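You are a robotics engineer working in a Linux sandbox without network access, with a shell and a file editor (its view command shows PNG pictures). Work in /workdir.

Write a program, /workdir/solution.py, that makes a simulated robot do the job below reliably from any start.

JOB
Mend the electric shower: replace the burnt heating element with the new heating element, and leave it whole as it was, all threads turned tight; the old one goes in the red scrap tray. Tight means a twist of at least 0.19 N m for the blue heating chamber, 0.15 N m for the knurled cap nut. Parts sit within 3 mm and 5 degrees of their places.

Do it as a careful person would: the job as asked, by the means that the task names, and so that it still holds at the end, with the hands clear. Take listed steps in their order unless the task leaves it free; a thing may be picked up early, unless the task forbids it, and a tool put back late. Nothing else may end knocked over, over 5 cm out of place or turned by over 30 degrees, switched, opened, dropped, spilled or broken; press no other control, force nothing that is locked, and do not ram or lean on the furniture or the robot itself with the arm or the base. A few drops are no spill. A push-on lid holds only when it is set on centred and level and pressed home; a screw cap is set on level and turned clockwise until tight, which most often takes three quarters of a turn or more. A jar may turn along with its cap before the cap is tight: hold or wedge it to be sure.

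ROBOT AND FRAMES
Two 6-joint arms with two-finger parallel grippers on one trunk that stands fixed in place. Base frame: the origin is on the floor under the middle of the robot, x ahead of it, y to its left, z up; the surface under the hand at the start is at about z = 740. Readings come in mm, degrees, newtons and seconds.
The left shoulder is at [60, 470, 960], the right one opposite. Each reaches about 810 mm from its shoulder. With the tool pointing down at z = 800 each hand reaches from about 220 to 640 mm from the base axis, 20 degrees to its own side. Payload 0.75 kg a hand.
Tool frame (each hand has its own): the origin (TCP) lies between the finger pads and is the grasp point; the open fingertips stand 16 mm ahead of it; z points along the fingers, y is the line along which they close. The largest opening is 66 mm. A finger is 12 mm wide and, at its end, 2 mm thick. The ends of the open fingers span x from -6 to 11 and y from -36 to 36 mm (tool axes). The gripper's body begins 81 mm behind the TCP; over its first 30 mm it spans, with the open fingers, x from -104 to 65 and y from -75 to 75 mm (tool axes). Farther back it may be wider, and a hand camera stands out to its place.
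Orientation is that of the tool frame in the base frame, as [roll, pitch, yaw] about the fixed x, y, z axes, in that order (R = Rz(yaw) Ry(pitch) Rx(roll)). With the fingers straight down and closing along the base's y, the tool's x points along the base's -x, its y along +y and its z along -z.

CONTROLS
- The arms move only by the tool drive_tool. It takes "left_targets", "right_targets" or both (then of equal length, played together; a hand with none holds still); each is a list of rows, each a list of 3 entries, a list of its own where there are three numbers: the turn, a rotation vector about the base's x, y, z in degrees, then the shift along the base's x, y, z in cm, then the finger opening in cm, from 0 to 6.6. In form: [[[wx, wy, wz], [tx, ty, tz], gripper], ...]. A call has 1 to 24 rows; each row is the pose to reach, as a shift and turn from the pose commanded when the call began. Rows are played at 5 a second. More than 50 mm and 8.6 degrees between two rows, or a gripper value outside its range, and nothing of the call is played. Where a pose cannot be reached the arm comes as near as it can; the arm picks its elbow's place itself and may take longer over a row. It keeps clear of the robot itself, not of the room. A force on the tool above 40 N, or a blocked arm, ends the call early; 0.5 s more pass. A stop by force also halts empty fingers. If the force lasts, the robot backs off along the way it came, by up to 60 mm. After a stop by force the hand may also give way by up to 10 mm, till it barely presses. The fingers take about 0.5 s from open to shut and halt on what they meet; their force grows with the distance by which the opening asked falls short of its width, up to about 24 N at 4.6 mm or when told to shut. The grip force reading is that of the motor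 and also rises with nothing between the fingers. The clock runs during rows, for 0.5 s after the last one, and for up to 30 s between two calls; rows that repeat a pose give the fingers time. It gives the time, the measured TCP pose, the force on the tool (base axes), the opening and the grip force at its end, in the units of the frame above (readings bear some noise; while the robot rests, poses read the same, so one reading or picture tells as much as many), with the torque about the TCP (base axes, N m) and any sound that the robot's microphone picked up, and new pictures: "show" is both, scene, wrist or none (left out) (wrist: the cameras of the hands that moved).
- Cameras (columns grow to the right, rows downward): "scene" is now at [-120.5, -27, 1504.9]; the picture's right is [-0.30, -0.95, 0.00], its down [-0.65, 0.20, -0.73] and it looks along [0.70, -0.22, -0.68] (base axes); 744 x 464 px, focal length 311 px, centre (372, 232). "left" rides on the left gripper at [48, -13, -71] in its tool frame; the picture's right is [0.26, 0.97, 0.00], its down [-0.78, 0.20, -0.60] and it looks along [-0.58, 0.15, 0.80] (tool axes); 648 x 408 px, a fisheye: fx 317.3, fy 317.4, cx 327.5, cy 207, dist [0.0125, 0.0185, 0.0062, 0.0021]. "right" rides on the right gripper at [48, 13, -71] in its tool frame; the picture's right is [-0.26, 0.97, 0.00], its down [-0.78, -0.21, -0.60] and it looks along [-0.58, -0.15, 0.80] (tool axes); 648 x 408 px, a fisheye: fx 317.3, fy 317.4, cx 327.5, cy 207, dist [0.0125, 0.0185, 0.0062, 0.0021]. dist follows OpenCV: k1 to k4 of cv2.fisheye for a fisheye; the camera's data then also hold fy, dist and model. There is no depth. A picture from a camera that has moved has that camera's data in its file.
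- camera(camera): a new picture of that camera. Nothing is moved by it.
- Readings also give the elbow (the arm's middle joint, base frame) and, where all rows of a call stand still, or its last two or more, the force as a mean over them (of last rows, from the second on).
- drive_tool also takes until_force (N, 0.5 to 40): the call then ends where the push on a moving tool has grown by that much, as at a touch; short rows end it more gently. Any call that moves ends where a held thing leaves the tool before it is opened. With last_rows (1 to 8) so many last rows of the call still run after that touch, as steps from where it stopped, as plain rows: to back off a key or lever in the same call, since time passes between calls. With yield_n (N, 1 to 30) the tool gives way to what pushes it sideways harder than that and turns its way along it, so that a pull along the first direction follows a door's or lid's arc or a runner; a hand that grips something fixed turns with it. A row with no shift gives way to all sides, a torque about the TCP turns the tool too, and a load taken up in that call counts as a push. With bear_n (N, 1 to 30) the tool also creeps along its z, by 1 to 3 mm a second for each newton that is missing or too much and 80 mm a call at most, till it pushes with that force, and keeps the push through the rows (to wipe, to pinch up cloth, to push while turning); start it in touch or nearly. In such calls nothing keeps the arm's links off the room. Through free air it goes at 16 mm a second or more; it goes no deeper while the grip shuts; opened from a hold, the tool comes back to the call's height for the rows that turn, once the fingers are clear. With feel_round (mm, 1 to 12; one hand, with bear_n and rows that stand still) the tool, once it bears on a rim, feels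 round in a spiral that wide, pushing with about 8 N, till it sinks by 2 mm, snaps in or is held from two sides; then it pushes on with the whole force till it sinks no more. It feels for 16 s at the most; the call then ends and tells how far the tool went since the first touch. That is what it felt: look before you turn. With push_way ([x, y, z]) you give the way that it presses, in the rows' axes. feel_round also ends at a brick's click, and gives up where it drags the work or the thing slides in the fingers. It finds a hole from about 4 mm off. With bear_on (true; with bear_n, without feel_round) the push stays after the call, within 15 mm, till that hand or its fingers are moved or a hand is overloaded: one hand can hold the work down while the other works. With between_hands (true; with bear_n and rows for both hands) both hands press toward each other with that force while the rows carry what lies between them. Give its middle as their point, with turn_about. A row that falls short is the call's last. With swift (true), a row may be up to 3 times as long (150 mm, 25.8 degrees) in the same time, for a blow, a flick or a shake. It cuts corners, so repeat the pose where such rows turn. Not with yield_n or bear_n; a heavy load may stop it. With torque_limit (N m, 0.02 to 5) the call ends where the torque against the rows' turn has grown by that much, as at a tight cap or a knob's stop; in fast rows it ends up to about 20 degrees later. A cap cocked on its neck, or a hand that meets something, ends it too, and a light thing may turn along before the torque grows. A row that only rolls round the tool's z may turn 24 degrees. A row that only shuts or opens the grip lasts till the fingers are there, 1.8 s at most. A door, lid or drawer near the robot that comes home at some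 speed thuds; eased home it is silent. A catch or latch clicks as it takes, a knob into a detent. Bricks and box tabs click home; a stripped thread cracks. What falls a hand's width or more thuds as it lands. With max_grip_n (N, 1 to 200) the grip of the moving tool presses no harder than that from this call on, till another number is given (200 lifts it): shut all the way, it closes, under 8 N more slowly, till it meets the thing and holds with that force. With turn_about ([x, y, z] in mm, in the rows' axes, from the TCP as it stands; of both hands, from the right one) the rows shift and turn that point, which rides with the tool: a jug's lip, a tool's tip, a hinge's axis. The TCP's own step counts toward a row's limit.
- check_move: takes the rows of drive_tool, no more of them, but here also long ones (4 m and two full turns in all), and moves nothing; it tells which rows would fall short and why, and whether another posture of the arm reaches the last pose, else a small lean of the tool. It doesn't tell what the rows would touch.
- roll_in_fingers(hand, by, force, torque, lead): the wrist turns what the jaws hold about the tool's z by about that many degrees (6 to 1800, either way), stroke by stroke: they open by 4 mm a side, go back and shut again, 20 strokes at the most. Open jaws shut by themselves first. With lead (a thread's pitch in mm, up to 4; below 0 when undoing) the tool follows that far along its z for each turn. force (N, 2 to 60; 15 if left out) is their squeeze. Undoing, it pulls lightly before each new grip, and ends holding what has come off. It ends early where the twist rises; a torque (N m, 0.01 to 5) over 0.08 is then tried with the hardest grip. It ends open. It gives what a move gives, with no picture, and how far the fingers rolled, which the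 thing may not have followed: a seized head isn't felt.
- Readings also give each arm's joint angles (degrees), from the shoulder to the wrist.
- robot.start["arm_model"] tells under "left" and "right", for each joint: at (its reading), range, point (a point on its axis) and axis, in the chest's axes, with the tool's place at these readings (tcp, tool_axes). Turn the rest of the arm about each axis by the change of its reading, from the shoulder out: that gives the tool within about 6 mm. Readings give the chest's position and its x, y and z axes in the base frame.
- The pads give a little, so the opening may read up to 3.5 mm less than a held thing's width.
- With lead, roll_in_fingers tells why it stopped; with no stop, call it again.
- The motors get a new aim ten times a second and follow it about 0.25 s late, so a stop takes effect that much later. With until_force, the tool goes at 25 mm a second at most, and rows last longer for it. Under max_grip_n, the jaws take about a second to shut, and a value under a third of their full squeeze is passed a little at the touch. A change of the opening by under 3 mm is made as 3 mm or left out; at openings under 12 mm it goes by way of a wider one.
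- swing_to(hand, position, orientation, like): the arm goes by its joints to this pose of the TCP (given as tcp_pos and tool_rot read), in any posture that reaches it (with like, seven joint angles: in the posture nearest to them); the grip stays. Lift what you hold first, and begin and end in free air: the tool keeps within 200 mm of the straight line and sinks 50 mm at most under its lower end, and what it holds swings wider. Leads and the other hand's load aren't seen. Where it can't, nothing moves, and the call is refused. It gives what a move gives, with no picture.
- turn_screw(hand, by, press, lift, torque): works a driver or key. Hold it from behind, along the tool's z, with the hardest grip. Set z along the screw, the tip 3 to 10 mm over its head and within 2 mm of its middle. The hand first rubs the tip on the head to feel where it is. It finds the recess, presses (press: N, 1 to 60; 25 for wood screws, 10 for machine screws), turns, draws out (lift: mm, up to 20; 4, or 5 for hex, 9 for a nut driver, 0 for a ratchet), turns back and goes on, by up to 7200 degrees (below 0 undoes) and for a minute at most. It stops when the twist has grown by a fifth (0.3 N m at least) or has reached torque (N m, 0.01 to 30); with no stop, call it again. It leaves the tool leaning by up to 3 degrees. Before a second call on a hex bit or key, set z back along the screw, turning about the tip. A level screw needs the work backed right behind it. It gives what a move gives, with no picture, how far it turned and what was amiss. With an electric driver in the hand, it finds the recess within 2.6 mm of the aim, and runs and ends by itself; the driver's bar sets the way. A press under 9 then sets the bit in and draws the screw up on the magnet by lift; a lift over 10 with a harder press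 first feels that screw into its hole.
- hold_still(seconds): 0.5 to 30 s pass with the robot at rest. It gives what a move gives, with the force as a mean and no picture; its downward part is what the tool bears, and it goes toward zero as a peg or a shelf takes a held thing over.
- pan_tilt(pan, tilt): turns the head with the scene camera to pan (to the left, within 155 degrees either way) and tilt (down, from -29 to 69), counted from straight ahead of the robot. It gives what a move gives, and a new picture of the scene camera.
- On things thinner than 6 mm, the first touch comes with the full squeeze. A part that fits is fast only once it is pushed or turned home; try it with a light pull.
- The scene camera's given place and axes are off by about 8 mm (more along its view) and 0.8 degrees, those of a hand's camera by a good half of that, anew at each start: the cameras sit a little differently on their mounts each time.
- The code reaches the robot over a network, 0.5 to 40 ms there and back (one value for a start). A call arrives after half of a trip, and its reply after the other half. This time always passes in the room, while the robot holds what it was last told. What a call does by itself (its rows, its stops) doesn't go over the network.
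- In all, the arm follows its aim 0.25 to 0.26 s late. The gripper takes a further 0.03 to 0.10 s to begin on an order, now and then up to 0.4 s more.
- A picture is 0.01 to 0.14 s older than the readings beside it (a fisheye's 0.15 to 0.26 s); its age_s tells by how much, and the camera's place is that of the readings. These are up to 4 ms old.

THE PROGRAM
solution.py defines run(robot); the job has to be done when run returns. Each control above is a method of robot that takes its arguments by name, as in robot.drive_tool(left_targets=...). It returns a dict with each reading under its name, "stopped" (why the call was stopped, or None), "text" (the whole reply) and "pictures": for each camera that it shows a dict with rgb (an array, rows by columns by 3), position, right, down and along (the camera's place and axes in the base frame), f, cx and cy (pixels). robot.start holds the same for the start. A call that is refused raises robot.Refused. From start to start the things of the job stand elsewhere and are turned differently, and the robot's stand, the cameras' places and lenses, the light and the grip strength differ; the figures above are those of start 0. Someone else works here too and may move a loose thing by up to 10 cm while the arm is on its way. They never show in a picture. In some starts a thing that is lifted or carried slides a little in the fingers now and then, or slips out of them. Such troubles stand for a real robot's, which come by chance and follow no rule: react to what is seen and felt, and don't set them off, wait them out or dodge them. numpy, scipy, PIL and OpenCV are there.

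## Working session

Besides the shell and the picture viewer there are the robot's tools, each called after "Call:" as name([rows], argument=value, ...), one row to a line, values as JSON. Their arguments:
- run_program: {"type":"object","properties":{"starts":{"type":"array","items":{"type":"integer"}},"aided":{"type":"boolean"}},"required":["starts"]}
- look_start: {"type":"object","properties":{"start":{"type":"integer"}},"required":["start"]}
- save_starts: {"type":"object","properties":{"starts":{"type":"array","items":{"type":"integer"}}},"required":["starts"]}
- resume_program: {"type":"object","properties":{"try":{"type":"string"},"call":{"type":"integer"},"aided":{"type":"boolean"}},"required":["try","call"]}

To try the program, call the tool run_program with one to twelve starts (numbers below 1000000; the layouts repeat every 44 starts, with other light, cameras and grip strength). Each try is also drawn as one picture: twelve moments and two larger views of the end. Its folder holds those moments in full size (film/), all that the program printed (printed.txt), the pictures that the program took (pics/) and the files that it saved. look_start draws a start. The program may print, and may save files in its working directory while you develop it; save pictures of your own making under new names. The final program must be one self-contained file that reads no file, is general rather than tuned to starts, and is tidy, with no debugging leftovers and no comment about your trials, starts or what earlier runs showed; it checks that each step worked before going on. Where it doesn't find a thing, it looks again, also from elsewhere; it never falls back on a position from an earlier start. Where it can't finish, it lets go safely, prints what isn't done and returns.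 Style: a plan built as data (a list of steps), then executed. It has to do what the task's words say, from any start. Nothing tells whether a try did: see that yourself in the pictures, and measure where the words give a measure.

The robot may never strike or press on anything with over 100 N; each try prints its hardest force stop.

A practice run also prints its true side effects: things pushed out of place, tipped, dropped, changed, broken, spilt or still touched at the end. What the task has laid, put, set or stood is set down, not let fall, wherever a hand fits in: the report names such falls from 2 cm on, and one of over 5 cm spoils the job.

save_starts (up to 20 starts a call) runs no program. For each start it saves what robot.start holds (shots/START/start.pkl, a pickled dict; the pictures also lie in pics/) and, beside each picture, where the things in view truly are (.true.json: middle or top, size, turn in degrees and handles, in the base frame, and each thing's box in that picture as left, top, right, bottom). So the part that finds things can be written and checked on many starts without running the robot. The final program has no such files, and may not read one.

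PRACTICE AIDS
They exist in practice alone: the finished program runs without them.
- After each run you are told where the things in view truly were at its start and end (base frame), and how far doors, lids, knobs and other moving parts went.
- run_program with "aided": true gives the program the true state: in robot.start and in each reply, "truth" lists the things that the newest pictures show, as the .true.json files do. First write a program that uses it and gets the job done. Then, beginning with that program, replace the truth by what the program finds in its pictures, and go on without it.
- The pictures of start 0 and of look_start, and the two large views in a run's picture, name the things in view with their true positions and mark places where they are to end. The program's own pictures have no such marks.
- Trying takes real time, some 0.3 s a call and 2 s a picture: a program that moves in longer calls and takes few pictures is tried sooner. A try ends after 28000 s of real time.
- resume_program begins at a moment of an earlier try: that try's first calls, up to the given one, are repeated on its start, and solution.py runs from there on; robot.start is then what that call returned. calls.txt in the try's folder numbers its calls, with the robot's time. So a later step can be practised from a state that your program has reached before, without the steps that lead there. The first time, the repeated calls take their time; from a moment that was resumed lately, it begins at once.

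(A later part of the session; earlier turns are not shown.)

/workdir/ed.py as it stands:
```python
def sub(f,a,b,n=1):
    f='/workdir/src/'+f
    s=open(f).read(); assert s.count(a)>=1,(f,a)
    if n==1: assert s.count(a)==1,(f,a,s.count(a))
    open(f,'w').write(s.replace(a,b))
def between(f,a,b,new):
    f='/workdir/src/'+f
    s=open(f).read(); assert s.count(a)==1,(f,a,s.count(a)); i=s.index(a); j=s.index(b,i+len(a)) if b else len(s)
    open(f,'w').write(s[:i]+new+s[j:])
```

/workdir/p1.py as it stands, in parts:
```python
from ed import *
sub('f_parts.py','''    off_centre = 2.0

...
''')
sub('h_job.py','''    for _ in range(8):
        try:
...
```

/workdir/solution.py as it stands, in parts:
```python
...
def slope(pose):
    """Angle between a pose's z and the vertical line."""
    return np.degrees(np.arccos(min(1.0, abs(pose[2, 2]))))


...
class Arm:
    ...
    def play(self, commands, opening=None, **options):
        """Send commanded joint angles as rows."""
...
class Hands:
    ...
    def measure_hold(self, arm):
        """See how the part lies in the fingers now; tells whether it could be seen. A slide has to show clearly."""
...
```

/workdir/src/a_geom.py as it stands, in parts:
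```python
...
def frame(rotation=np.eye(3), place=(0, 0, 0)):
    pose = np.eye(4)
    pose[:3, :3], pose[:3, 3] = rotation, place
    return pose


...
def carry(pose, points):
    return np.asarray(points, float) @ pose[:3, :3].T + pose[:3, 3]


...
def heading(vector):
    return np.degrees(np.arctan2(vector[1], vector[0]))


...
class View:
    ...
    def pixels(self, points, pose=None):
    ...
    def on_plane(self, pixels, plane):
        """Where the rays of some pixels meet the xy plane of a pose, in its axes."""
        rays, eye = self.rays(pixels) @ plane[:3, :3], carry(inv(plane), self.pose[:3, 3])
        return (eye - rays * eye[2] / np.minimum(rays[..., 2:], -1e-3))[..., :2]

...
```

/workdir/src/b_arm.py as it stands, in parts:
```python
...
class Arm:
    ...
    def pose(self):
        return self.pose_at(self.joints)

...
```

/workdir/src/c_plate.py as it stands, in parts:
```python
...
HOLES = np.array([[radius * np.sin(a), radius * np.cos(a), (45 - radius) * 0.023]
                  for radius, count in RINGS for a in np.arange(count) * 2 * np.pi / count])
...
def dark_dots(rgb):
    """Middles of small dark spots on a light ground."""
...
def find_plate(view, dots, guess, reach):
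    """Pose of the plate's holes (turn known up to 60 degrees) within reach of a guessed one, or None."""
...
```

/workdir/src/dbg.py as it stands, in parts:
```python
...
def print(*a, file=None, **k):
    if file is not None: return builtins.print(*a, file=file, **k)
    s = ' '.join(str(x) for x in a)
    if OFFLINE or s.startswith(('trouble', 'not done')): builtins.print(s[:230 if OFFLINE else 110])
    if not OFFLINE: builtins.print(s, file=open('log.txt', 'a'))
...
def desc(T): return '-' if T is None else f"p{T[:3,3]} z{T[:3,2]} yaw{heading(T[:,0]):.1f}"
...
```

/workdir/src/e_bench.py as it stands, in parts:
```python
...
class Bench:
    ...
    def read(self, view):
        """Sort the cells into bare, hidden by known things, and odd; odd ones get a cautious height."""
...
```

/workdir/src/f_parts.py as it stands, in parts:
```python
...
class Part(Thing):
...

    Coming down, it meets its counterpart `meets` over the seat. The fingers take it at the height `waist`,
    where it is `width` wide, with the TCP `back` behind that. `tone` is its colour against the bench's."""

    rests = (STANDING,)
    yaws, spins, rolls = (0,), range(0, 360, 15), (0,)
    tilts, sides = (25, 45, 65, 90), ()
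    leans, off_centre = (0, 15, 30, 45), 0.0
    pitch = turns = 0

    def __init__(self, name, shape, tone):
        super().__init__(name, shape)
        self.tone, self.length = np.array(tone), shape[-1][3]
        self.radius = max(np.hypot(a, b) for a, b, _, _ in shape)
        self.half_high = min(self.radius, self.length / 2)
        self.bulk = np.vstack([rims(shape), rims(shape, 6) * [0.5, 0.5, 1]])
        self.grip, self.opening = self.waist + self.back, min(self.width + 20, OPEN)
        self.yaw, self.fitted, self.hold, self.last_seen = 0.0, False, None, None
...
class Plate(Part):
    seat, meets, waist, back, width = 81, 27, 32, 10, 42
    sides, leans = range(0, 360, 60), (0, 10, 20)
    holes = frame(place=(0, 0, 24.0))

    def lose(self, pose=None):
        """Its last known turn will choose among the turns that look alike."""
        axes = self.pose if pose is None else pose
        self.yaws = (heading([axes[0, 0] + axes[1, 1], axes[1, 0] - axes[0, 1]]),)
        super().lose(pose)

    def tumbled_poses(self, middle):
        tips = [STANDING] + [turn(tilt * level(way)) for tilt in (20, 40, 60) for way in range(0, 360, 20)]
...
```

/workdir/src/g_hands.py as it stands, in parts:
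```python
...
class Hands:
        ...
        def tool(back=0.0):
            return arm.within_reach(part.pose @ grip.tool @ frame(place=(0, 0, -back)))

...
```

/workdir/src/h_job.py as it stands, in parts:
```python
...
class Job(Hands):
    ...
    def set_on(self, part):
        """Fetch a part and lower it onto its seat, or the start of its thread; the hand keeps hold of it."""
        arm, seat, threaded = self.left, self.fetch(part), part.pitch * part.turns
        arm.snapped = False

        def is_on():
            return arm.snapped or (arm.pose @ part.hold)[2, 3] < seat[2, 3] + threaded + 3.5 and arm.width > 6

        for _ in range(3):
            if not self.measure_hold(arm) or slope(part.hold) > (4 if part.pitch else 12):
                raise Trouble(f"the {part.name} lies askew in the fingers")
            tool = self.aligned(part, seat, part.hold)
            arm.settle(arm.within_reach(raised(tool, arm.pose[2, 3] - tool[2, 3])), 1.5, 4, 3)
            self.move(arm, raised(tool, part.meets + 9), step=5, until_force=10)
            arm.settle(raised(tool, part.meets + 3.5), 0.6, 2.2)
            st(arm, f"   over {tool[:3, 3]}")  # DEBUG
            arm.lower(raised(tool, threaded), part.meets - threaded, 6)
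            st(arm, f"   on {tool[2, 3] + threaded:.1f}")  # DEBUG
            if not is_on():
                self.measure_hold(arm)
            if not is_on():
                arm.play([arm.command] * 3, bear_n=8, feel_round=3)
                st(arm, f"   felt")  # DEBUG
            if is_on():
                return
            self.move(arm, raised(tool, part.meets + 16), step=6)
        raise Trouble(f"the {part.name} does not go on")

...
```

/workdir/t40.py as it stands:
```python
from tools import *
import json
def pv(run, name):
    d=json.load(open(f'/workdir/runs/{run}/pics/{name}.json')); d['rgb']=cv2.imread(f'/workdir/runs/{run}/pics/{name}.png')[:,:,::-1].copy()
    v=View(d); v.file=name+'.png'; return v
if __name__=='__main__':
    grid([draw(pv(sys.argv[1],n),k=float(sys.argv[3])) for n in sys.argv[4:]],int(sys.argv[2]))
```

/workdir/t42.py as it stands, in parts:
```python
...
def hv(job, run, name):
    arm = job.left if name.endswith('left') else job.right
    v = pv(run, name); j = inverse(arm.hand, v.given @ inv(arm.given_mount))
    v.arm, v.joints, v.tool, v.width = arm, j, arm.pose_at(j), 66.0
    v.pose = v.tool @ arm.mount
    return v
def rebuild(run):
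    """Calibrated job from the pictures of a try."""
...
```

```bash
cd /workdir && ls runs/044_start43048/pics | grep png | sort -n | tr '\n' ' '; cat src/c_plate.py
```

```text
000_left.png 000_right.png 000_scene.png 004_scene.png 009_left.png 014_left.png 017_left.png 021_left.png 024_left.png 028_left.png 032_left.png 034_scene.png 039_right.png 042_right.png 046_right.png 049_right.png 053_right.png 056_right.png 060_right.png 063_scene.png 067_left.png 071_left.png 077_scene.png 081_left.png 085_left.png 101_left.png 110_left.png 124_left.png 185_left.png 194_left.png 207_left.png 243_left.png 252_left.png 255_left.png 258_left.png 270_left.png 272_left.png 281_left.png 287_left.png 297_left.png 309_left.png 326_left.png 339_left.png 349_left.png 370_left.png 373_left.png 386_left.png 421_left.png 425_left.png 439_left.png 454_left.png 461_left.png 465_left.png 475_left.png 528_left.png # ---------------------------------------------------------------- the spray plate's holes

BENCH = 740.0
RINGS = ((29.0, 18), (37.0, 24), (45.0, 30))
HOLES = np.array([[radius * np.sin(a), radius * np.cos(a), (45 - radius) * 0.023]
                  for radius, count in RINGS for a in np.arange(count) * 2 * np.pi / count])
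HOLES_HIGH = 845.0


def dark_dots(rgb):
    """Middles of small dark spots on a light ground."""
    grey = cv2.GaussianBlur(rgb.astype(np.float32).mean(2), (0, 0), 0.8)
    ground = cv2.morphologyEx(grey, cv2.MORPH_CLOSE, cv2.getStructuringElement(cv2.MORPH_ELLIPSE, (11, 11)))
    depth = (ground - grey) / np.maximum(ground, 30)
    labels, _ = ndimage.label(depth > 0.07)
    dots = []
    for number, box in enumerate(ndimage.find_objects(labels), 1):
        spot = labels[box] == number
        if max(spot.shape) > 12 or spot.sum() < max(3, 0.5 * spot.size):
            continue
        weight = (depth[box] - 0.07) * spot
        if weight.max() > 0.04 and ground[box].mean() > 90:
            row, column = ndimage.center_of_mass(weight)
            dots.append((box[1].start + column, box[0].start + row))
    return np.array(dots).reshape(-1, 2)


def find_plate(view, dots, guess, reach):
    """Pose of the plate's holes (turn known up to 60 degrees) within reach of a guessed one, or None."""
    flat = view.on_plane(dots, guess)
    half = int(reach) + 56
    inside = (np.abs(flat) < half - 1).all(1)
    dots, flat = dots[inside], flat[inside]
    if len(dots) < 20:
        return None
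    votes = np.zeros((2 * half + 1,) * 2, np.float32)
    np.add.at(votes, tuple(np.round(flat + half).astype(int).T), 1)
    radii = np.hypot(*np.mgrid[-56:57, -56:57])
    middles = []
    for scale in (0.88, 0.92, 0.96, 1.0, 1.04, 1.08, 1.12):
        rings = sum(np.exp(-((radii - radius * scale) / 1.4) ** 2) for radius, _ in RINGS)
        score = cv2.filter2D(votes, -1, (rings - 0.3 * (radii < 54 * scale)).astype(np.float32),
                             borderType=cv2.BORDER_CONSTANT)
        middles.append((score.max(), scale, np.array(np.unravel_index(score.argmax(), score.shape)) - half))
    tree, eye = cKDTree(HOLES[:, :2]), view.pose[:3, 3]
    for _, scale, middle in sorted(middles, key=lambda found: -found[0])[:3]:
        local = (flat - middle) / scale
        angle = max(np.arange(-30, 30), key=lambda a: np.exp(-(tree.query(local @ rot_z(a)[:2, :2])[0] / 2) ** 2).sum())
        distance, index = tree.query(local @ rot_z(angle)[:2, :2])
        good = distance < 2.8
        pose = frame(guess[:3, :3] @ rot_z(angle), eye + (carry(guess, np.r_[middle, 0]) - eye) / scale)
        for limit in (4.0, 2.5, 1.2, 0.8):
            if good.sum() < 18:
                break
            misfit = lambda six: (view.pixels(carry(pose @ frame_of(six), HOLES[index[good]])) - dots[good]).ravel()
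            pose = pose @ frame_of(least_squares(misfit, np.zeros(6), loss="soft_l1", f_scale=limit / 3).x)
            distance, index = cKDTree(view.pixels(carry(pose, HOLES))).query(dots)
            good = distance < limit
        if good.sum() >= 24 and np.median(distance[good]) < 0.35:
            return pose
    return None


def calibrate(arm, sightings, resting):
    """Fit joint offsets and camera mount to (view, the holes in the camera's frame) pairs.

    The holes' height and slope are those of `resting`; gives their fitted pose."""
    spread = (0.3, 0.3, 0.3, 0.15, 0.15, 0.1)

    def holes(values):
        return frame(rot_z(values[14]) @ resting[:3, :3], resting[:3, 3] + np.r_[values[12:14], 0])

    def misfit(values):
        mount = frame_of(values[6:12]) @ arm.given_mount
        misses = [gap(holes(values), forward(arm.hand, view.joints + values[:6]) @ mount @ seen) / spread
                  for view, seen in sightings]
        return np.r_[np.ravel(misses), values[:6] / [0.5, 0.5, 0.5, 3, 2, 2], values[6:9] / 6, values[9:12] / 0.5]

    fit = least_squares(misfit, np.zeros(15), loss="soft_l1", f_scale=2.0)
    arm.offsets, arm.mount, arm.calibrated = fit.x[:6], frame_of(fit.x[6:12]) @ arm.given_mount, True
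    print("cal", arm.hand, fit.x, np.abs(fit.fun[:-12]).reshape(-1, 6).max(0), len(sightings))  # DEBUG
    return holes(fit.x)
```

```bash
cd /workdir && cat > t51.py <<'E'
from t42 import *
run=sys.argv[1]
job=rebuild(run); print('plate.yaw',job.plate.yaw)
names=sorted([os.path.basename(f)[:-4] for f in glob.glob(f'runs/{run}/pics/*_left.png')],key=lambda n:int(n.split('_')[0]))
for n in names[1:]:
    v=hv(job,run,n); dots=dark_dots(v.rgb)
    if len(dots)<25: continue
    for z in (845,764,v.tool[2,3]-18):
        c=np.median(v.on_plane(dots,frame(place=(0,0,z))),0)
        for cc in (c,v.tool[:2,3],job.base.pose[:2,3]):
            p=find_plate(v,dots,frame(place=np.r_[cc,z]),40)
            if p is not None: break
        if p is not None: break
    if p is not None:
        d=cKDTree(v.pixels(carry(p,HOLES))).query(dots)[0]
        print(n,desc(p),'inliers',(d<0.8).sum(),'near',(d<6).sum(),'tool yaw',round(heading(v.tool[:,0]),1))
E
timeout 550 python3 t51.py 044_start43048 2>&1 | grep -v "^shower\|^tray" | cut -c1-200
```

```text
   sight spray plate p[425.82  47.94 818.06] z[-0.01 -0.03  1.  ] yaw-1.4
   sight spray plate p[425.18  50.12 817.85] z[-0.01 -0.03  1.  ] yaw-1.4
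   sight spray plate p[426.77  48.09 819.5 ] z[-0.01 -0.03  1.  ] yaw-0.9
   sight spray plate p[426.33  46.71 817.05] z[-0.01 -0.03  1.  ] yaw-1.6
   sight spray plate p[424.3   46.94 817.09] z[-0.01 -0.03  1.  ] yaw-1.8
   sight spray plate p[428.2   47.74 818.11] z[-0.01 -0.03  1.  ] yaw-1.4
   sight spray plate p[425.49  47.45 818.  ] z[-0.01 -0.03  1.  ] yaw-1.4
cal left [ 0.   -0.2   0.36  1.49 -1.31  0.82  0.4   1.82 -2.88 -0.06 -0.05 -0.05 -1.1  -7.27  0.87] [0.36 0.27 0.79 0.35 0.23 0.66] 7
   sight spray plate p[430.99  37.58 809.08] z[0.01 0.04 1.  ] yaw-0.4
   sight spray plate p[427.97  34.03 809.97] z[0.01 0.02 1.  ] yaw-0.3
   sight spray plate p[426.93  39.69 806.76] z[0.02 0.04 1.  ] yaw0.3
   sight spray plate p[431.45  40.49 810.5 ] z[0.01 0.04 1.  ] yaw-0.2
   sight spray plate p[434.44  37.11 812.64] z[0.   0.03 1.  ] yaw-1.1
   sight spray plate p[427.37  41.79 808.3 ] z[0.   0.05 1.  ] yaw-0.4
   sight spray plate p[431.19  38.45 809.34] z[0.01 0.04 1.  ] yaw-0.4
cal right [-0.   -0.25  0.23  1.18 -1.6  -0.64  3.6   4.21 -8.34  0.47 -0.45 -0.04 -5.52  9.89  0.75] [0.68 0.82 1.33 1.24 0.93 0.85] 7
plate.yaw -0.48963047426106576
009_left p[424.49  39.88 845.03] z[-0.  0.  1.] yaw-0.5 inliers 67 near 67 tool yaw 130.9
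014_left p[424.61  39.99 844.86] z[-0.  0.  1.] yaw-0.5 inliers 68 near 69 tool yaw 57.0
017_left p[424.44  39.86 845.27] z[ 0. -0.  1.] yaw-0.4 inliers 61 near 61 tool yaw 131.0
021_left p[424.62  39.91 844.86] z[-0.  0.  1.] yaw-0.5 inliers 50 near 52 tool yaw 132.6
024_left p[424.65  39.92 844.94] z[ 0. -0.  1.] yaw-0.6 inliers 66 near 67 tool yaw 132.1
028_left p[424.6   40.01 845.02] z[0. 0. 1.] yaw-0.5 inliers 68 near 68 tool yaw -153.5
032_left p[424.44  39.95 845.13] z[-0. -0.  1.] yaw-0.5 inliers 68 near 68 tool yaw 131.8
067_left p[423.93  39.16 845.58] z[0. 0. 1.] yaw-0.4 inliers 35 near 36 tool yaw 163.0
081_left p[424.19  38.9  845.23] z[ 0. -0.  1.] yaw-0.5 inliers 35 near 40 tool yaw 161.3
194_left p[424.48  39.62 844.9 ] z[0. 0. 1.] yaw-0.5 inliers 64 near 68 tool yaw 119.3
207_left p[429.52 274.28 791.87] z[ 0.01 -0.01  1.  ] yaw-6.7 inliers 50 near 52 tool yaw 120.0
243_left p[433.   274.08 763.7 ] z[ 0. -0.  1.] yaw-0.5 inliers 51 near 51 tool yaw -168.6
287_left p[433.27 274.61 763.58] z[ 0. -0.  1.] yaw-0.5 inliers 62 near 62 tool yaw -110.5
297_left p[432.28 275.18 764.37] z[ 0. -0.  1.] yaw-0.4 inliers 56 near 56 tool yaw 179.6
309_left p[432.64 274.86 764.47] z[ 0. -0.  1.] yaw-0.4 inliers 51 near 51 tool yaw -179.3
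349_left p[432.6  275.05 764.3 ] z[ 0. -0.  1.] yaw-0.3 inliers 57 near 57 tool yaw 179.0
370_left p[432.73 274.71 764.52] z[0. 0. 1.] yaw-0.4 inliers 54 near 54 tool yaw 178.6
373_left p[433.27 274.5  762.71] z[0. 0. 1.] yaw-0.5 inliers 30 near 30 tool yaw -79.1
425_left p[433.06 275.06 763.02] z[-0. -0.  1.] yaw-0.5 inliers 67 near 69 tool yaw 119.8
439_left p[424.92  36.63 899.46] z[ 0. -0.  1.] yaw-2.8 inliers 49 near 50 tool yaw 119.8
454_left p[425.09  38.73 865.94] z[-0.  0.  1.] yaw-0.5 inliers 49 near 49 tool yaw 122.1
461_left p[424.5   40.82 845.08] z[0. 0. 1.] yaw-20.3 inliers 56 near 58 tool yaw 123.7
475_left p[424.73  40.85 844.71] z[0. 0. 1.] yaw-20.2 inliers 43 near 44 tool yaw -69.1
528_left p[424.08  41.11 844.98] z[ 0. -0.  1.] yaw-30.1 inliers 66 near 69 tool yaw 36.9
```

```bash
cd /workdir && python3 - <<'E'
import glob,re
from collections import Counter
C=Counter()
for f in sorted(glob.glob('runs/03[2-9]_*/log.txt')+glob.glob('runs/04*_*/log.txt')):
    step=None;last=None
    L=open(f).read().split('\n')
    for i,l in enumerate(L):
        m=re.match(r'=== \d+ (.*?):',l)
        if m: step=m.group(1); C[step]+=1
        if l.startswith('   felt'):
            C[(step,'felt')]+=1
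            if 'plate' in step: print(f,[x[:90] for x in L[i:i+8] if 'seated' in x or 'felt' in x])
print(C)
E
python3 t40.py 044_start43048 3 0.8 425_left 439_left 454_left 461_left 475_left 528_left 297_left 309_left 326_left 339_left 349_left 373_left
```

```text
runs/032_start79/log.txt ['   felt t=586.9 left p[527.63 146.93 861.38] tilt[ 1.56 -1.46] F[-4.4  1.7  5.9] T[ 0.11 -', '   seated? [ 0.54  1.33  0.16  0.09 -0.11  0.53]']
runs/033_start88/log.txt ['   felt t=857.6 left p[430.49  51.22 862.16] tilt[ 0.05 -0.8 ] F[-2.5  1.2 13.1] T[0.18 0.', '   seated? [ 0.63  0.75  0.3  -0.04  0.01 -1.45]']
runs/034_start237/log.txt ['   felt t=666.8 left p[372.92 -12.29 863.7 ] tilt[ 0.54 -0.61] F[ 2.9 -0.5 11.9] T[ 0.34  ', '   seated? [-0.5  -1.28  0.28 -0.02 -0.09 -0.32]']
Counter({'take off the spray plate': 49, 'find the shower': 48, 'measure the shower': 48, 'match the right arm to the left': 48, 'stand the new element ready': 48, 'take off the cap nut': 48, 'take off the heating chamber': 43, 'screw on the cap nut': 37, 'take the hands clear': 36, 'see how the burnt element sits': 35, 'put the burnt element in the scrap tray': 35, 'plug in the new element': 35, 'screw on the heating chamber': 35, 'set on the spray plate': 35, ('plug in the new element', 'felt'): 7, ('set on the spray plate', 'felt'): 3})
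```

View /workdir/m.png

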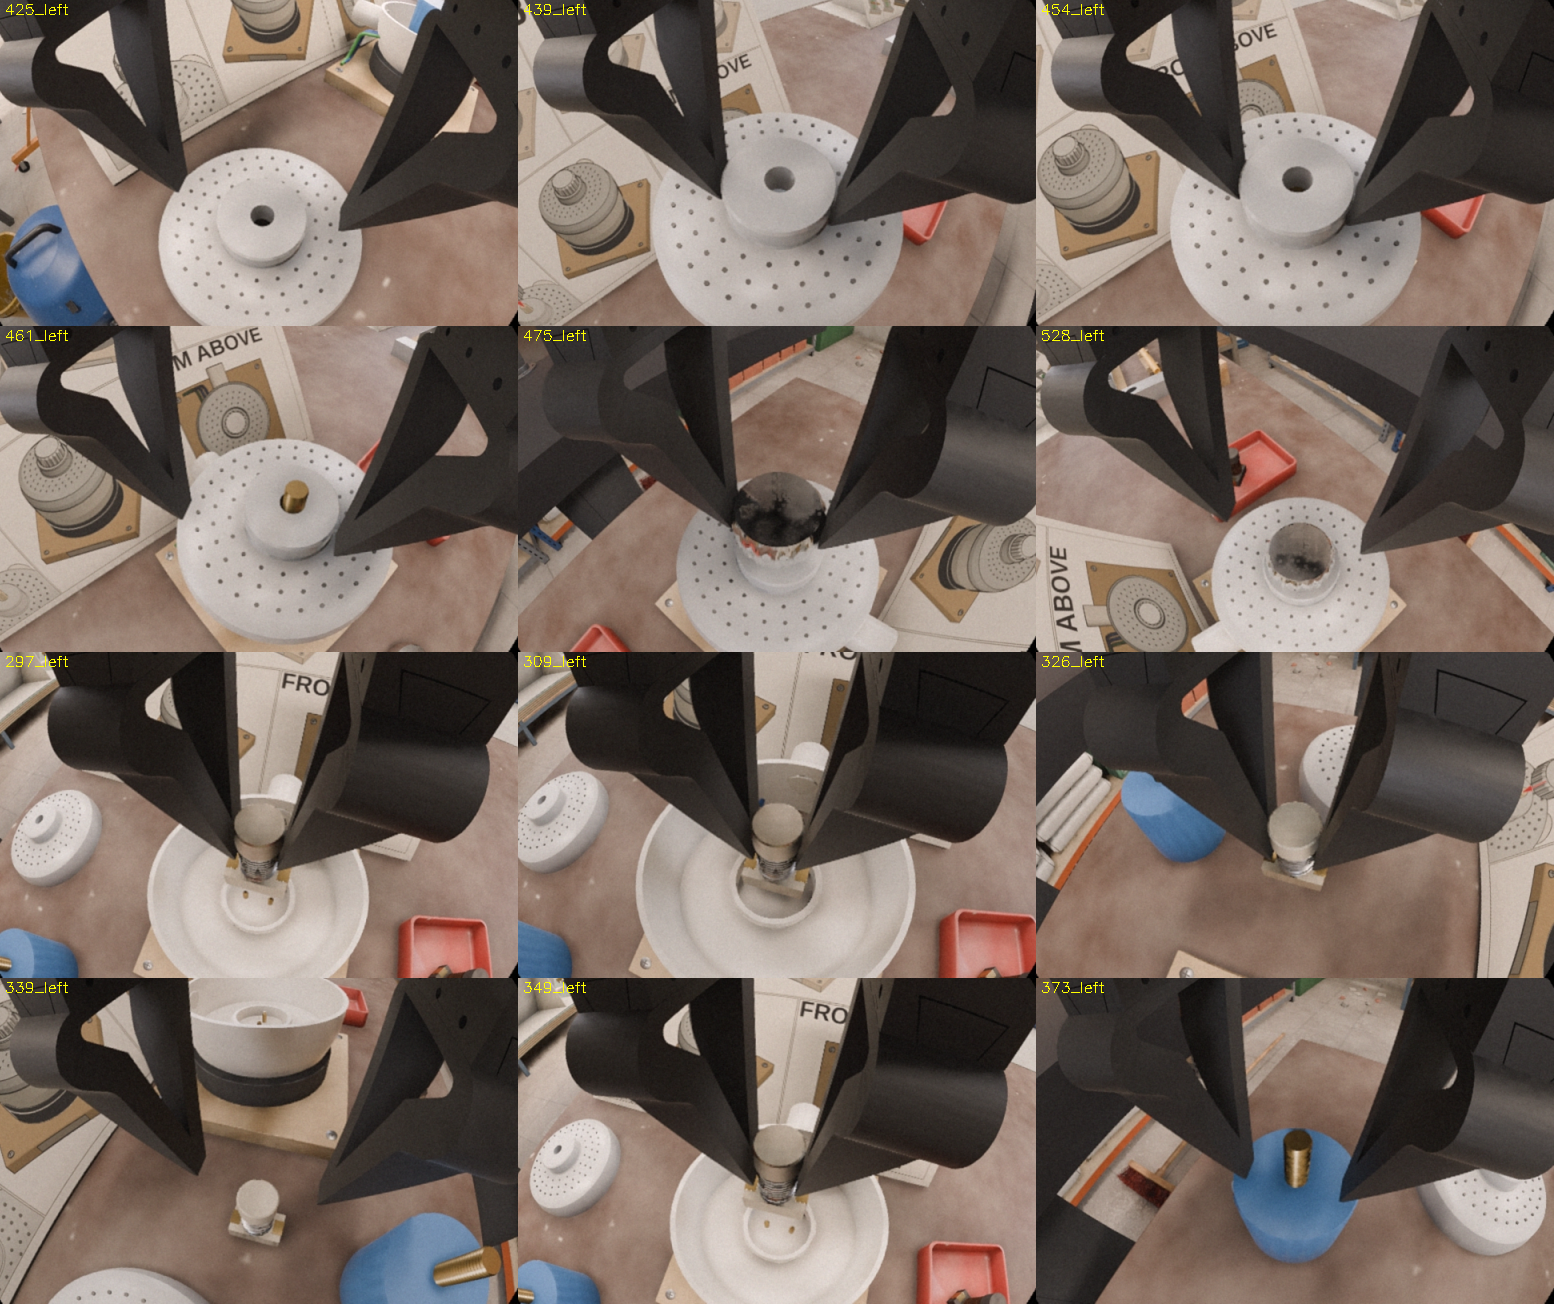

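```bash
cd /workdir && cat > p2.py <<'E'
from ed import *
sub('h_job.py','''        for _ in range(3):
            if not self.measure_hold(arm) or slope(part.hold) > (4 if part.pitch else 12):''','''        for by_feel in [False] * part.tries_by_eye + [True] * 3:
            if not self.measure_hold(arm) or slope(part.hold) > (4 if part.pitch else 12):''')
sub('h_job.py','''            if not is_on():
                arm.play([arm.command] * 3, bear_n=8, feel_round=3)''','''            if by_feel and not is_on():
                arm.play([arm.command] * 3, bear_n=8, feel_round=3)''')
sub('f_parts.py','''    pitch = turns = 0
''','''    pitch = turns = tries_by_eye = 0
''')
sub('f_parts.py','''    sides, leans = range(0, 360, 60), (0, 10, 20)
''','''    sides, leans = range(0, 360, 60), (0, 10, 20)
    tries_by_eye = 1  # feeling round for the stud may spin it in the fingers
''')
E
python3 p2.py && python3 final.py && cp -r src old/src_045 && cp solution.py old/solution_final_d.py && diff old/solution_final_c.py solution.py
```

```text
unused ['_', 'run']
undefined []
  local unused in edges {'pose'}
  local unused in plausible {'pose', 'view'}
  local unused in turned_away {'view'}
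  local unused in attitude {'standing'}
  local unused in sight {'play', 'least'}
  local unused in sight_at_rest {'tilt', 'least'}
2034 lines; over 120: 0 longest 120
956c956
<     pitch = turns = 0
---
>     pitch = turns = tries_by_eye = 0
1081a1082
>     tries_by_eye = 1  # feeling round for the stud may spin it in the fingers
1894c1895
<         for _ in range(3):
---
>         for by_feel in [False] * part.tries_by_eye + [True] * 3:
1904c1905
<             if not is_on():
---
>             if by_feel and not is_on():
```

Call:
run_program(starts=[43048,60001,61016,62031,63046,64061,65076,66091,67106,68121,69136,70151])

```text
start 43048: the program ran to its end; ended at 674 s after 433 calls; force stops 1, the hardest at 40 N; side effects: none; picture: runs/046_start43048/film.png
truly, at the start (base frame, mm): grey spray plate middle [425.0, 45.0, 840.0], turned -90.0 degrees; new heating element middle [317.0, 1.0, 749.0], turned -168.0 degrees; knurled cap nut middle [425.0, 45.0, 868.0], turned -90.0 degrees; scrap top [386.0, -120.0, 744.0], turned 93.0 degrees; red scrap tray middle [386.0, -120.0, 752.0], turned 93.0 degrees; leaflet middle [613.0, 116.0, 873.0], turned -93.0 degrees; notched timber block middle [310.0, -400.0, 765.0], turned -86.0 degrees
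truly, at the end (base frame, mm): grey spray plate middle [426.0, 44.0, 840.0], turned -91.0 degrees; knurled cap nut middle [425.0, 45.0, 868.0], turned -35.0 degrees; burnt heating element middle [383.0, -119.0, 767.0], turned -160.0 degrees; scrap top [386.0, -121.0, 744.0], turned 93.0 degrees; notched timber block middle [310.0, -400.0, 765.0], turned -86.0 degrees; punched steel stud middle [465.0, -440.0, 757.0], turned -3.0 degrees; yellow conduit middle [394.0, -635.0, 762.0], turned -90.0 degrees; head track middle [310.0, -660.0, 755.0], turned -92.0 degrees; red grommet middle [480.0, -360.0, 749.0], turned -90.0 degrees
done: find the shower
done: measure the shower
done: match the right arm to the left
done: stand the new element ready
done: take off the cap nut
done: take off the spray plate
done: take off the heating chamber
done: see how the burnt element sits
done: put the burnt element in the scrap tray
done: plug in the new element
done: screw on the heating chamber
done: set on the spray plate
done: screw on the cap nut
done: take the hands clear

start 60001: the program ran to its end; ended at 679 s after 440 calls; force stops 0; side effects: none; picture: runs/046_start60001/film.png
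truly, at the start (base frame, mm): grey spray plate middle [525.0, 195.0, 840.0], turned -90.0 degrees; new heating element middle [390.0, 141.0, 749.0], turned 158.0 degrees; knurled cap nut middle [525.0, 195.0, 868.0], turned -90.0 degrees; scrap top [533.0, 14.0, 744.0], turned 105.0 degrees; notched timber block middle [410.0, -250.0, 765.0], turned -86.0 degrees; red scrap tray middle [533.0, 14.0, 752.0], turned 105.0 degrees; leaflet middle [753.0, 147.0, 873.0], turned -96.0 degrees
truly, at the end (base frame, mm): grey spray plate middle [525.0, 194.0, 840.0], turned -91.0 degrees; knurled cap nut middle [525.0, 195.0, 868.0], turned -116.0 degrees; burnt heating element middle [533.0, 10.0, 767.0], turned -160.0 degrees; scrap top [533.0, 14.0, 744.0], turned 105.0 degrees; head track middle [410.0, -510.0, 755.0], turned -92.0 degrees; yellow conduit middle [494.0, -485.0, 762.0], turned -90.0 degrees; notched timber block middle [410.0, -250.0, 765.0], turned -86.0 degrees; punched steel stud middle [565.0, -290.0, 757.0], turned -3.0 degrees
done: find the shower
done: measure the shower
done: match the right arm to the left
done: stand the new element ready
done: take off the cap nut
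done: take off the spray plate
done: take off the heating chamber
done: see how the burnt element sits
done: put the burnt element in the scrap tray
done: plug in the new element
done: screw on the heating chamber
done: set on the spray plate
done: screw on the cap nut
done: take the hands clear

start 61016: the program ran to its end; ended at 706 s after 462 calls; force stops 0; side effects: none; picture: runs/046_start61016/film.png
truly, at the start (base frame, mm): grey spray plate middle [425.0, 45.0, 840.0], turned -90.0 degrees; new heating element middle [298.0, -69.0, 749.0], turned -152.0 degrees; knurled cap nut middle [425.0, 45.0, 868.0], turned -90.0 degrees; scrap top [372.0, -193.0, 744.0], turned -146.0 degrees; red scrap tray middle [372.0, -193.0, 752.0], turned -146.0 degrees; leaflet middle [616.0, -44.0, 873.0], turned -95.0 degrees; notched timber block middle [310.0, -400.0, 765.0], turned -86.0 degrees; red grommet middle [480.0, -360.0, 749.0], turned -90.0 degrees; punched steel stud middle [465.0, -440.0, 757.0], turned -3.0 degrees
truly, at the end (base frame, mm): grey spray plate middle [425.0, 44.0, 840.0], turned -86.0 degrees; knurled cap nut middle [425.0, 45.0, 868.0], turned -71.0 degrees; burnt heating element middle [357.0, -170.0, 767.0], turned -139.0 degrees; scrap top [372.0, -193.0, 744.0], turned -146.0 degrees; notched timber block middle [310.0, -400.0, 765.0], turned -86.0 degrees; punched steel stud middle [465.0, -440.0, 757.0], turned -3.0 degrees; yellow conduit middle [394.0, -635.0, 762.0], turned -90.0 degrees; head track middle [310.0, -660.0, 755.0], turned -92.0 degrees; red grommet middle [480.0, -360.0, 749.0], turned -90.0 degrees; red scrap tray middle [372.0, -193.0, 752.0], turned -146.0 degrees
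done: find the shower
done: measure the shower
done: match the right arm to the left
done: stand the new element ready
done: take off the cap nut
trouble (take off the spray plate): the left arm was stopped in row 6 (left hand): the held thing left the tool; the commanded pose is now the measured one
trouble (letting go): the spray plate slipped from the fingers
done: take off the spray plate
done: take off the heating chamber
done: see how the burnt element sits
done: put the burnt element in the scrap tray
done: plug in the new element
done: screw on the heating chamber
done: set on the spray plate
done: screw on the cap nut
done: take the hands clear

start 62031: the program ran to its end; ended at 787 s after 490 calls; force stops 0; side effects: none; picture: runs/046_start62031/film.png
truly, at the start (base frame, mm): grey spray plate middle [525.0, 145.0, 840.0], turned -90.0 degrees; new heating element middle [403.0, 85.0, 749.0], turned -84.0 degrees; knurled cap nut middle [525.0, 145.0, 868.0], turned -90.0 degrees; scrap top [515.0, -38.0, 744.0], turned 23.0 degrees; red scrap tray middle [515.0, -38.0, 752.0], turned 23.0 degrees; notched timber block middle [410.0, -300.0, 765.0], turned -86.0 degrees
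truly, at the end (base frame, mm): grey spray plate middle [526.0, 144.0, 840.0], turned -91.0 degrees; knurled cap nut middle [525.0, 145.0, 868.0], turned -135.0 degrees; burnt heating element middle [508.0, -37.0, 767.0], turned -159.0 degrees; scrap top [515.0, -38.0, 744.0], turned 23.0 degrees; head track middle [410.0, -560.0, 755.0], turned -92.0 degrees; yellow conduit middle [494.0, -535.0, 762.0], turned -90.0 degrees; notched timber block middle [410.0, -300.0, 765.0], turned -86.0 degrees; punched steel stud middle [565.0, -340.0, 757.0], turned -3.0 degrees
done: find the shower
done: measure the shower
done: match the right arm to the left
done: stand the new element ready
done: take off the cap nut
done: take off the spray plate
done: take off the heating chamber
done: see how the burnt element sits
done: put the burnt element in the scrap tray
done: plug in the new element
done: screw on the heating chamber
done: set on the spray plate
trouble (screw on the cap nut): the cap nut is not where it was
trouble (screw on the cap nut): the cap nut slipped from the fingers
done: screw on the cap nut
done: take the hands clear

start 63046: the program ran to its end; ended at 657 s after 410 calls; force stops 0; side effects: none; picture: runs/046_start63046/film.png
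truly, at the start (base frame, mm): grey spray plate middle [475.0, 195.0, 840.0], turned -90.0 degrees; new heating element middle [436.0, 67.0, 749.0], turned -161.0 degrees; knurled cap nut middle [475.0, 195.0, 868.0], turned -90.0 degrees; scrap top [401.0, -35.0, 744.0], turned -103.0 degrees; red scrap tray middle [401.0, -35.0, 752.0], turned -103.0 degrees; notched timber block middle [360.0, -250.0, 765.0], turned -86.0 degrees; red grommet middle [530.0, -210.0, 749.0], turned -90.0 degrees; punched steel stud middle [515.0, -290.0, 757.0], turned -3.0 degrees; leaflet middle [672.0, 174.0, 873.0], turned -96.0 degrees
truly, at the end (base frame, mm): grey spray plate middle [476.0, 195.0, 840.0], turned -92.0 degrees; knurled cap nut middle [475.0, 195.0, 868.0], turned 67.0 degrees; burnt heating element middle [373.0, -32.0, 767.0], turned -121.0 degrees; scrap top [401.0, -35.0, 744.0], turned -103.0 degrees; head track middle [360.0, -510.0, 755.0], turned -92.0 degrees; yellow conduit middle [444.0, -485.0, 762.0], turned -90.0 degrees; notched timber block middle [360.0, -250.0, 765.0], turned -86.0 degrees; punched steel stud middle [515.0, -290.0, 757.0], turned -3.0 degrees
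done: find the shower
done: measure the shower
done: match the right arm to the left
done: stand the new element ready
done: take off the cap nut
done: take off the spray plate
done: take off the heating chamber
done: see how the burnt element sits
done: put the burnt element in the scrap tray
done: plug in the new element
trouble (screw on the heating chamber): the heating chamber is not where it was
done: screw on the heating chamber
done: set on the spray plate
done: screw on the cap nut
done: take the hands clear

start 64061: the program ran to its end; ended at 642 s after 420 calls; force stops 0; side effects: none; picture: runs/046_start64061/film.png
truly, at the start (base frame, mm): grey spray plate middle [425.0, 145.0, 840.0], turned -90.0 degrees; new heating element middle [361.0, 52.0, 749.0], turned 94.0 degrees; knurled cap nut middle [425.0, 145.0, 868.0], turned -90.0 degrees; scrap top [344.0, -93.0, 744.0], turned -25.0 degrees; red scrap tray middle [344.0, -93.0, 752.0], turned -25.0 degrees; notched timber block middle [310.0, -300.0, 765.0], turned -86.0 degrees; leaflet middle [631.0, 48.0, 873.0], turned -97.0 degrees; red grommet middle [480.0, -260.0, 749.0], turned -90.0 degrees; punched steel stud middle [465.0, -340.0, 757.0], turned -3.0 degrees
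truly, at the end (base frame, mm): grey spray plate middle [426.0, 145.0, 840.0], turned -91.0 degrees; knurled cap nut middle [425.0, 145.0, 868.0], turned -117.0 degrees; burnt heating element middle [350.0, -90.0, 767.0], turned -176.0 degrees; scrap top [344.0, -93.0, 744.0], turned -25.0 degrees; head track middle [310.0, -560.0, 755.0], turned -92.0 degrees; yellow conduit middle [394.0, -535.0, 762.0], turned -90.0 degrees; notched timber block middle [310.0, -300.0, 765.0], turned -86.0 degrees; punched steel stud middle [465.0, -340.0, 757.0], turned -3.0 degrees; red grommet middle [480.0, -260.0, 749.0], turned -90.0 degrees
done: find the shower
done: measure the shower
done: match the right arm to the left
trouble (stand the new element ready): the new element is not where it was
done: stand the new element ready
done: take off the cap nut
done: take off the spray plate
done: take off the heating chamber
done: see how the burnt element sits
done: put the burnt element in the scrap tray
done: plug in the new element
done: screw on the heating chamber
done: set on the spray plate
done: screw on the cap nut
done: take the hands clear

start 65076: the program ran to its end; ended at 1528 s after 816 calls; force stops 0; side effects: none; picture: runs/046_start65076/film.png
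truly, at the start (base frame, mm): grey spray plate middle [425.0, 45.0, 840.0], turned -90.0 degrees; new heating element middle [297.0, -214.0, 749.0], turned 53.0 degrees; knurled cap nut middle [425.0, 45.0, 868.0], turned -90.0 degrees; scrap top [417.0, -110.0, 744.0], turned 44.0 degrees; red scrap tray middle [417.0, -110.0, 752.0], turned 44.0 degrees; notched timber block middle [310.0, -400.0, 765.0], turned -86.0 degrees; red grommet middle [480.0, -360.0, 749.0], turned -90.0 degrees; punched steel stud middle [465.0, -440.0, 757.0], turned -3.0 degrees; leaflet middle [616.0, 43.0, 873.0], turned -93.0 degrees
truly, at the end (base frame, mm): grey spray plate middle [501.0, 235.0, 765.0], turned 59.0 degrees; blue heating chamber middle [425.0, 45.0, 828.0], turned 42.0 degrees; knurled cap nut middle [346.0, 186.0, 750.0], turned -39.0 degrees; burnt heating element middle [417.0, -110.0, 767.0], turned -140.0 degrees; scrap top [417.0, -110.0, 744.0], turned 44.0 degrees; notched timber block middle [310.0, -400.0, 765.0], turned -86.0 degrees; punched steel stud middle [465.0, -440.0, 757.0], turned -3.0 degrees; yellow conduit middle [394.0, -635.0, 762.0], turned -90.0 degrees; head track middle [310.0, -660.0, 755.0], turned -92.0 degrees; red grommet middle [480.0, -360.0, 749.0], turned -90.0 degrees
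done: find the shower
done: measure the shower
done: match the right arm to the left
done: stand the new element ready
done: take off the cap nut
done: take off the spray plate
done: take off the heating chamber
done: see how the burnt element sits
done: put the burnt element in the scrap tray
done: plug in the new element
done: screw on the heating chamber
trouble (set on the spray plate): the spray plate slipped from the fingers
trouble (set on the spray plate): the spray plate is nowhere to be seen
trouble (set on the spray plate): the spray plate is nowhere to be seen
trouble (set on the spray plate): the spray plate is nowhere to be seen
not done: set on the spray plate; screw on the cap nut; take the hands clear

start 66091: the program ran to its end; ended at 631 s after 427 calls; force stops 0; side effects: none; picture: runs/046_start66091/film.png
truly, at the start (base frame, mm): grey spray plate middle [475.0, 95.0, 840.0], turned -90.0 degrees; new heating element middle [379.0, -27.0, 749.0], turned -177.0 degrees; knurled cap nut middle [475.0, 95.0, 868.0], turned -90.0 degrees; scrap top [482.0, -68.0, 744.0], turned -105.0 degrees; red scrap tray middle [482.0, -68.0, 752.0], turned -105.0 degrees; notched timber block middle [360.0, -350.0, 765.0], turned -86.0 degrees
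truly, at the end (base frame, mm): grey spray plate middle [474.0, 95.0, 840.0], turned -82.0 degrees; knurled cap nut middle [475.0, 95.0, 868.0], turned -24.0 degrees; burnt heating element middle [482.0, -70.0, 767.0], turned -158.0 degrees; scrap top [482.0, -68.0, 744.0], turned -105.0 degrees; notched timber block middle [360.0, -350.0, 765.0], turned -86.0 degrees; head track middle [360.0, -610.0, 755.0], turned -92.0 degrees; yellow conduit middle [444.0, -585.0, 762.0], turned -90.0 degrees; punched steel stud middle [515.0, -390.0, 757.0], turned -3.0 degrees; red grommet middle [530.0, -310.0, 749.0], turned -90.0 degrees
done: find the shower
done: measure the shower
done: match the right arm to the left
done: stand the new element ready
done: take off the cap nut
done: take off the spray plate
done: take off the heating chamber
done: see how the burnt element sits
done: put the burnt element in the scrap tray
done: plug in the new element
trouble (screw on the heating chamber): the heating chamber is not where it was
done: screw on the heating chamber
done: set on the spray plate
done: screw on the cap nut
done: take the hands clear

start 67106: the program ran to its end; ended at 638 s after 386 calls; force stops 0; side effects: none; picture: runs/046_start67106/film.png
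truly, at the start (base frame, mm): grey spray plate middle [269.0, 262.0, 840.0], turned -45.0 degrees; new heating element middle [275.0, 45.0, 749.0], turned -46.0 degrees; knurled cap nut middle [269.0, 262.0, 868.0], turned -45.0 degrees; scrap top [402.0, 97.0, 744.0], turned -3.0 degrees; leaflet middle [476.0, 413.0, 873.0], turned -53.0 degrees; red scrap tray middle [402.0, 97.0, 752.0], turned -3.0 degrees; notched timber block middle [502.0, -134.0, 765.0], turned -41.0 degrees; red grommet middle [594.0, 14.0, 749.0], turned -45.0 degrees; punched steel stud middle [640.0, -53.0, 757.0], turned 42.0 degrees
truly, at the end (base frame, mm): grey spray plate middle [269.0, 261.0, 840.0], turned -46.0 degrees; knurled cap nut middle [269.0, 262.0, 868.0], turned -175.0 degrees; burnt heating element middle [403.0, 98.0, 767.0], turned 179.0 degrees; scrap top [403.0, 96.0, 744.0], turned -3.0 degrees; leaflet middle [476.0, 413.0, 873.0], turned -53.0 degrees
done: find the shower
done: measure the shower
done: match the right arm to the left
done: stand the new element ready
done: take off the cap nut
done: take off the spray plate
done: take off the heating chamber
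done: see how the burnt element sits
done: put the burnt element in the scrap tray
done: plug in the new element
done: screw on the heating chamber
done: set on the spray plate
done: screw on the cap nut
done: take the hands clear

start 68121: the program ran to its end; ended at 1384 s after 720 calls; force stops 0; side effects: none; picture: runs/046_start68121/film.png
truly, at the start (base frame, mm): grey spray plate middle [425.0, 45.0, 840.0], turned -90.0 degrees; new heating element middle [559.0, -58.0, 749.0], turned 17.0 degrees; knurled cap nut middle [425.0, 45.0, 868.0], turned -90.0 degrees; scrap top [368.0, -206.0, 744.0], turned -64.0 degrees; red scrap tray middle [368.0, -206.0, 752.0], turned -64.0 degrees; notched timber block middle [310.0, -400.0, 765.0], turned -86.0 degrees; red grommet middle [480.0, -360.0, 749.0], turned -90.0 degrees; punched steel stud middle [465.0, -440.0, 757.0], turned -3.0 degrees; leaflet middle [713.0, -39.0, 873.0], turned -86.0 degrees
truly, at the end (base frame, mm): grey spray plate middle [569.0, 274.0, 758.0], turned 10.0 degrees; new heating element middle [285.0, -24.0, 763.0], turned 98.0 degrees; blue heating chamber middle [425.0, 45.0, 828.0], turned -90.0 degrees; knurled cap nut middle [429.0, 185.0, 750.0], turned -68.0 degrees; scrap top [368.0, -206.0, 744.0], turned -64.0 degrees; notched timber block middle [310.0, -400.0, 765.0], turned -86.0 degrees; punched steel stud middle [465.0, -440.0, 757.0], turned -3.0 degrees; yellow conduit middle [394.0, -635.0, 762.0], turned -90.0 degrees; head track middle [310.0, -660.0, 755.0], turned -92.0 degrees; red grommet middle [480.0, -360.0, 749.0], turned -90.0 degrees; red scrap tray middle [368.0, -206.0, 752.0], turned -64.0 degrees
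done: find the shower
done: measure the shower
done: match the right arm to the left
trouble (stand the new element ready): the new element slipped from the fingers
done: stand the new element ready
done: take off the cap nut
trouble (take off the spray plate): the spray plate slipped from the fingers
trouble (take off the spray plate): the spray plate is nowhere to be seen
trouble (take off the spray plate): the spray plate is nowhere to be seen
trouble (take off the spray plate): the spray plate is nowhere to be seen
not done: take off the spray plate; take off the heating chamber; see how the burnt element sits; put the burnt element in the scrap tray; plug in the new element; screw on the heating chamber; set on the spray plate; screw on the cap nut; take the hands clear

start 69136: the program ran to its end; ended at 633 s after 418 calls; force stops 0; side effects: none; picture: runs/046_start69136/film.png
truly, at the start (base frame, mm): grey spray plate middle [475.0, 95.0, 840.0], turned -90.0 degrees; new heating element middle [316.0, -132.0, 749.0], turned -36.0 degrees; knurled cap nut middle [475.0, 95.0, 868.0], turned -90.0 degrees; scrap top [453.0, -104.0, 744.0], turned 27.0 degrees; red scrap tray middle [453.0, -104.0, 752.0], turned 27.0 degrees; notched timber block middle [360.0, -350.0, 765.0], turned -86.0 degrees; red grommet middle [530.0, -310.0, 749.0], turned -90.0 degrees; punched steel stud middle [515.0, -390.0, 757.0], turned -3.0 degrees; leaflet middle [735.0, 11.0, 873.0], turned -100.0 degrees
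truly, at the end (base frame, mm): grey spray plate middle [475.0, 94.0, 840.0], turned -90.0 degrees; knurled cap nut middle [475.0, 95.0, 868.0], turned -95.0 degrees; burnt heating element middle [447.0, -93.0, 767.0], turned -160.0 degrees; scrap top [453.0, -104.0, 744.0], turned 27.0 degrees; notched timber block middle [360.0, -350.0, 765.0], turned -86.0 degrees; head track middle [360.0, -610.0, 755.0], turned -92.0 degrees; yellow conduit middle [444.0, -585.0, 762.0], turned -90.0 degrees; punched steel stud middle [515.0, -390.0, 757.0], turned -3.0 degrees; red grommet middle [530.0, -310.0, 749.0], turned -90.0 degrees
done: find the shower
done: measure the shower
done: match the right arm to the left
done: stand the new element ready
done: take off the cap nut
done: take off the spray plate
done: take off the heating chamber
done: see how the burnt element sits
done: put the burnt element in the scrap tray
done: plug in the new element
done: screw on the heating chamber
done: set on the spray plate
done: screw on the cap nut
done: take the hands clear

start 70151: the program ran to its end; ended at 830 s after 513 calls; force stops 0; side effects: none; picture: runs/046_start70151/film.png
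truly, at the start (base frame, mm): grey spray plate middle [425.0, 145.0, 840.0], turned -90.0 degrees; new heating element middle [336.0, 0.0, 749.0], turned -16.0 degrees; knurled cap nut middle [425.0, 145.0, 868.0], turned -90.0 degrees; scrap top [445.0, -148.0, 744.0], turned -91.0 degrees; red scrap tray middle [445.0, -148.0, 752.0], turned -91.0 degrees; notched timber block middle [310.0, -300.0, 765.0], turned -86.0 degrees; red grommet middle [480.0, -260.0, 749.0], turned -90.0 degrees; punched steel stud middle [465.0, -340.0, 757.0], turned -3.0 degrees; leaflet middle [660.0, 193.0, 873.0], turned -108.0 degrees
truly, at the end (base frame, mm): grey spray plate middle [426.0, 144.0, 840.0], turned -90.0 degrees; knurled cap nut middle [425.0, 145.0, 868.0], turned -51.0 degrees; burnt heating element middle [420.0, -141.0, 767.0], turned -159.0 degrees; scrap top [445.0, -148.0, 744.0], turned -91.0 degrees; head track middle [310.0, -560.0, 755.0], turned -92.0 degrees; yellow conduit middle [394.0, -535.0, 762.0], turned -90.0 degrees; notched timber block middle [310.0, -300.0, 765.0], turned -86.0 degrees; punched steel stud middle [465.0, -340.0, 757.0], turned -3.0 degrees; red grommet middle [480.0, -260.0, 749.0], turned -90.0 degrees
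done: find the shower
done: measure the shower
done: match the right arm to the left
done: stand the new element ready
done: take off the cap nut
done: take off the spray plate
done: take off the heating chamber
done: see how the burnt element sits
done: put the burnt element in the scrap tray
trouble (plug in the new element): the new element lies askew in the fingers
trouble (letting go): the new element did not come to rest
trouble (letting go): the new element did not come to rest
done: plug in the new element
trouble (screw on the heating chamber): the heating chamber is not where it was
done: screw on the heating chamber
done: set on the spray plate
done: screw on the cap nut
done: take the hands clear
```

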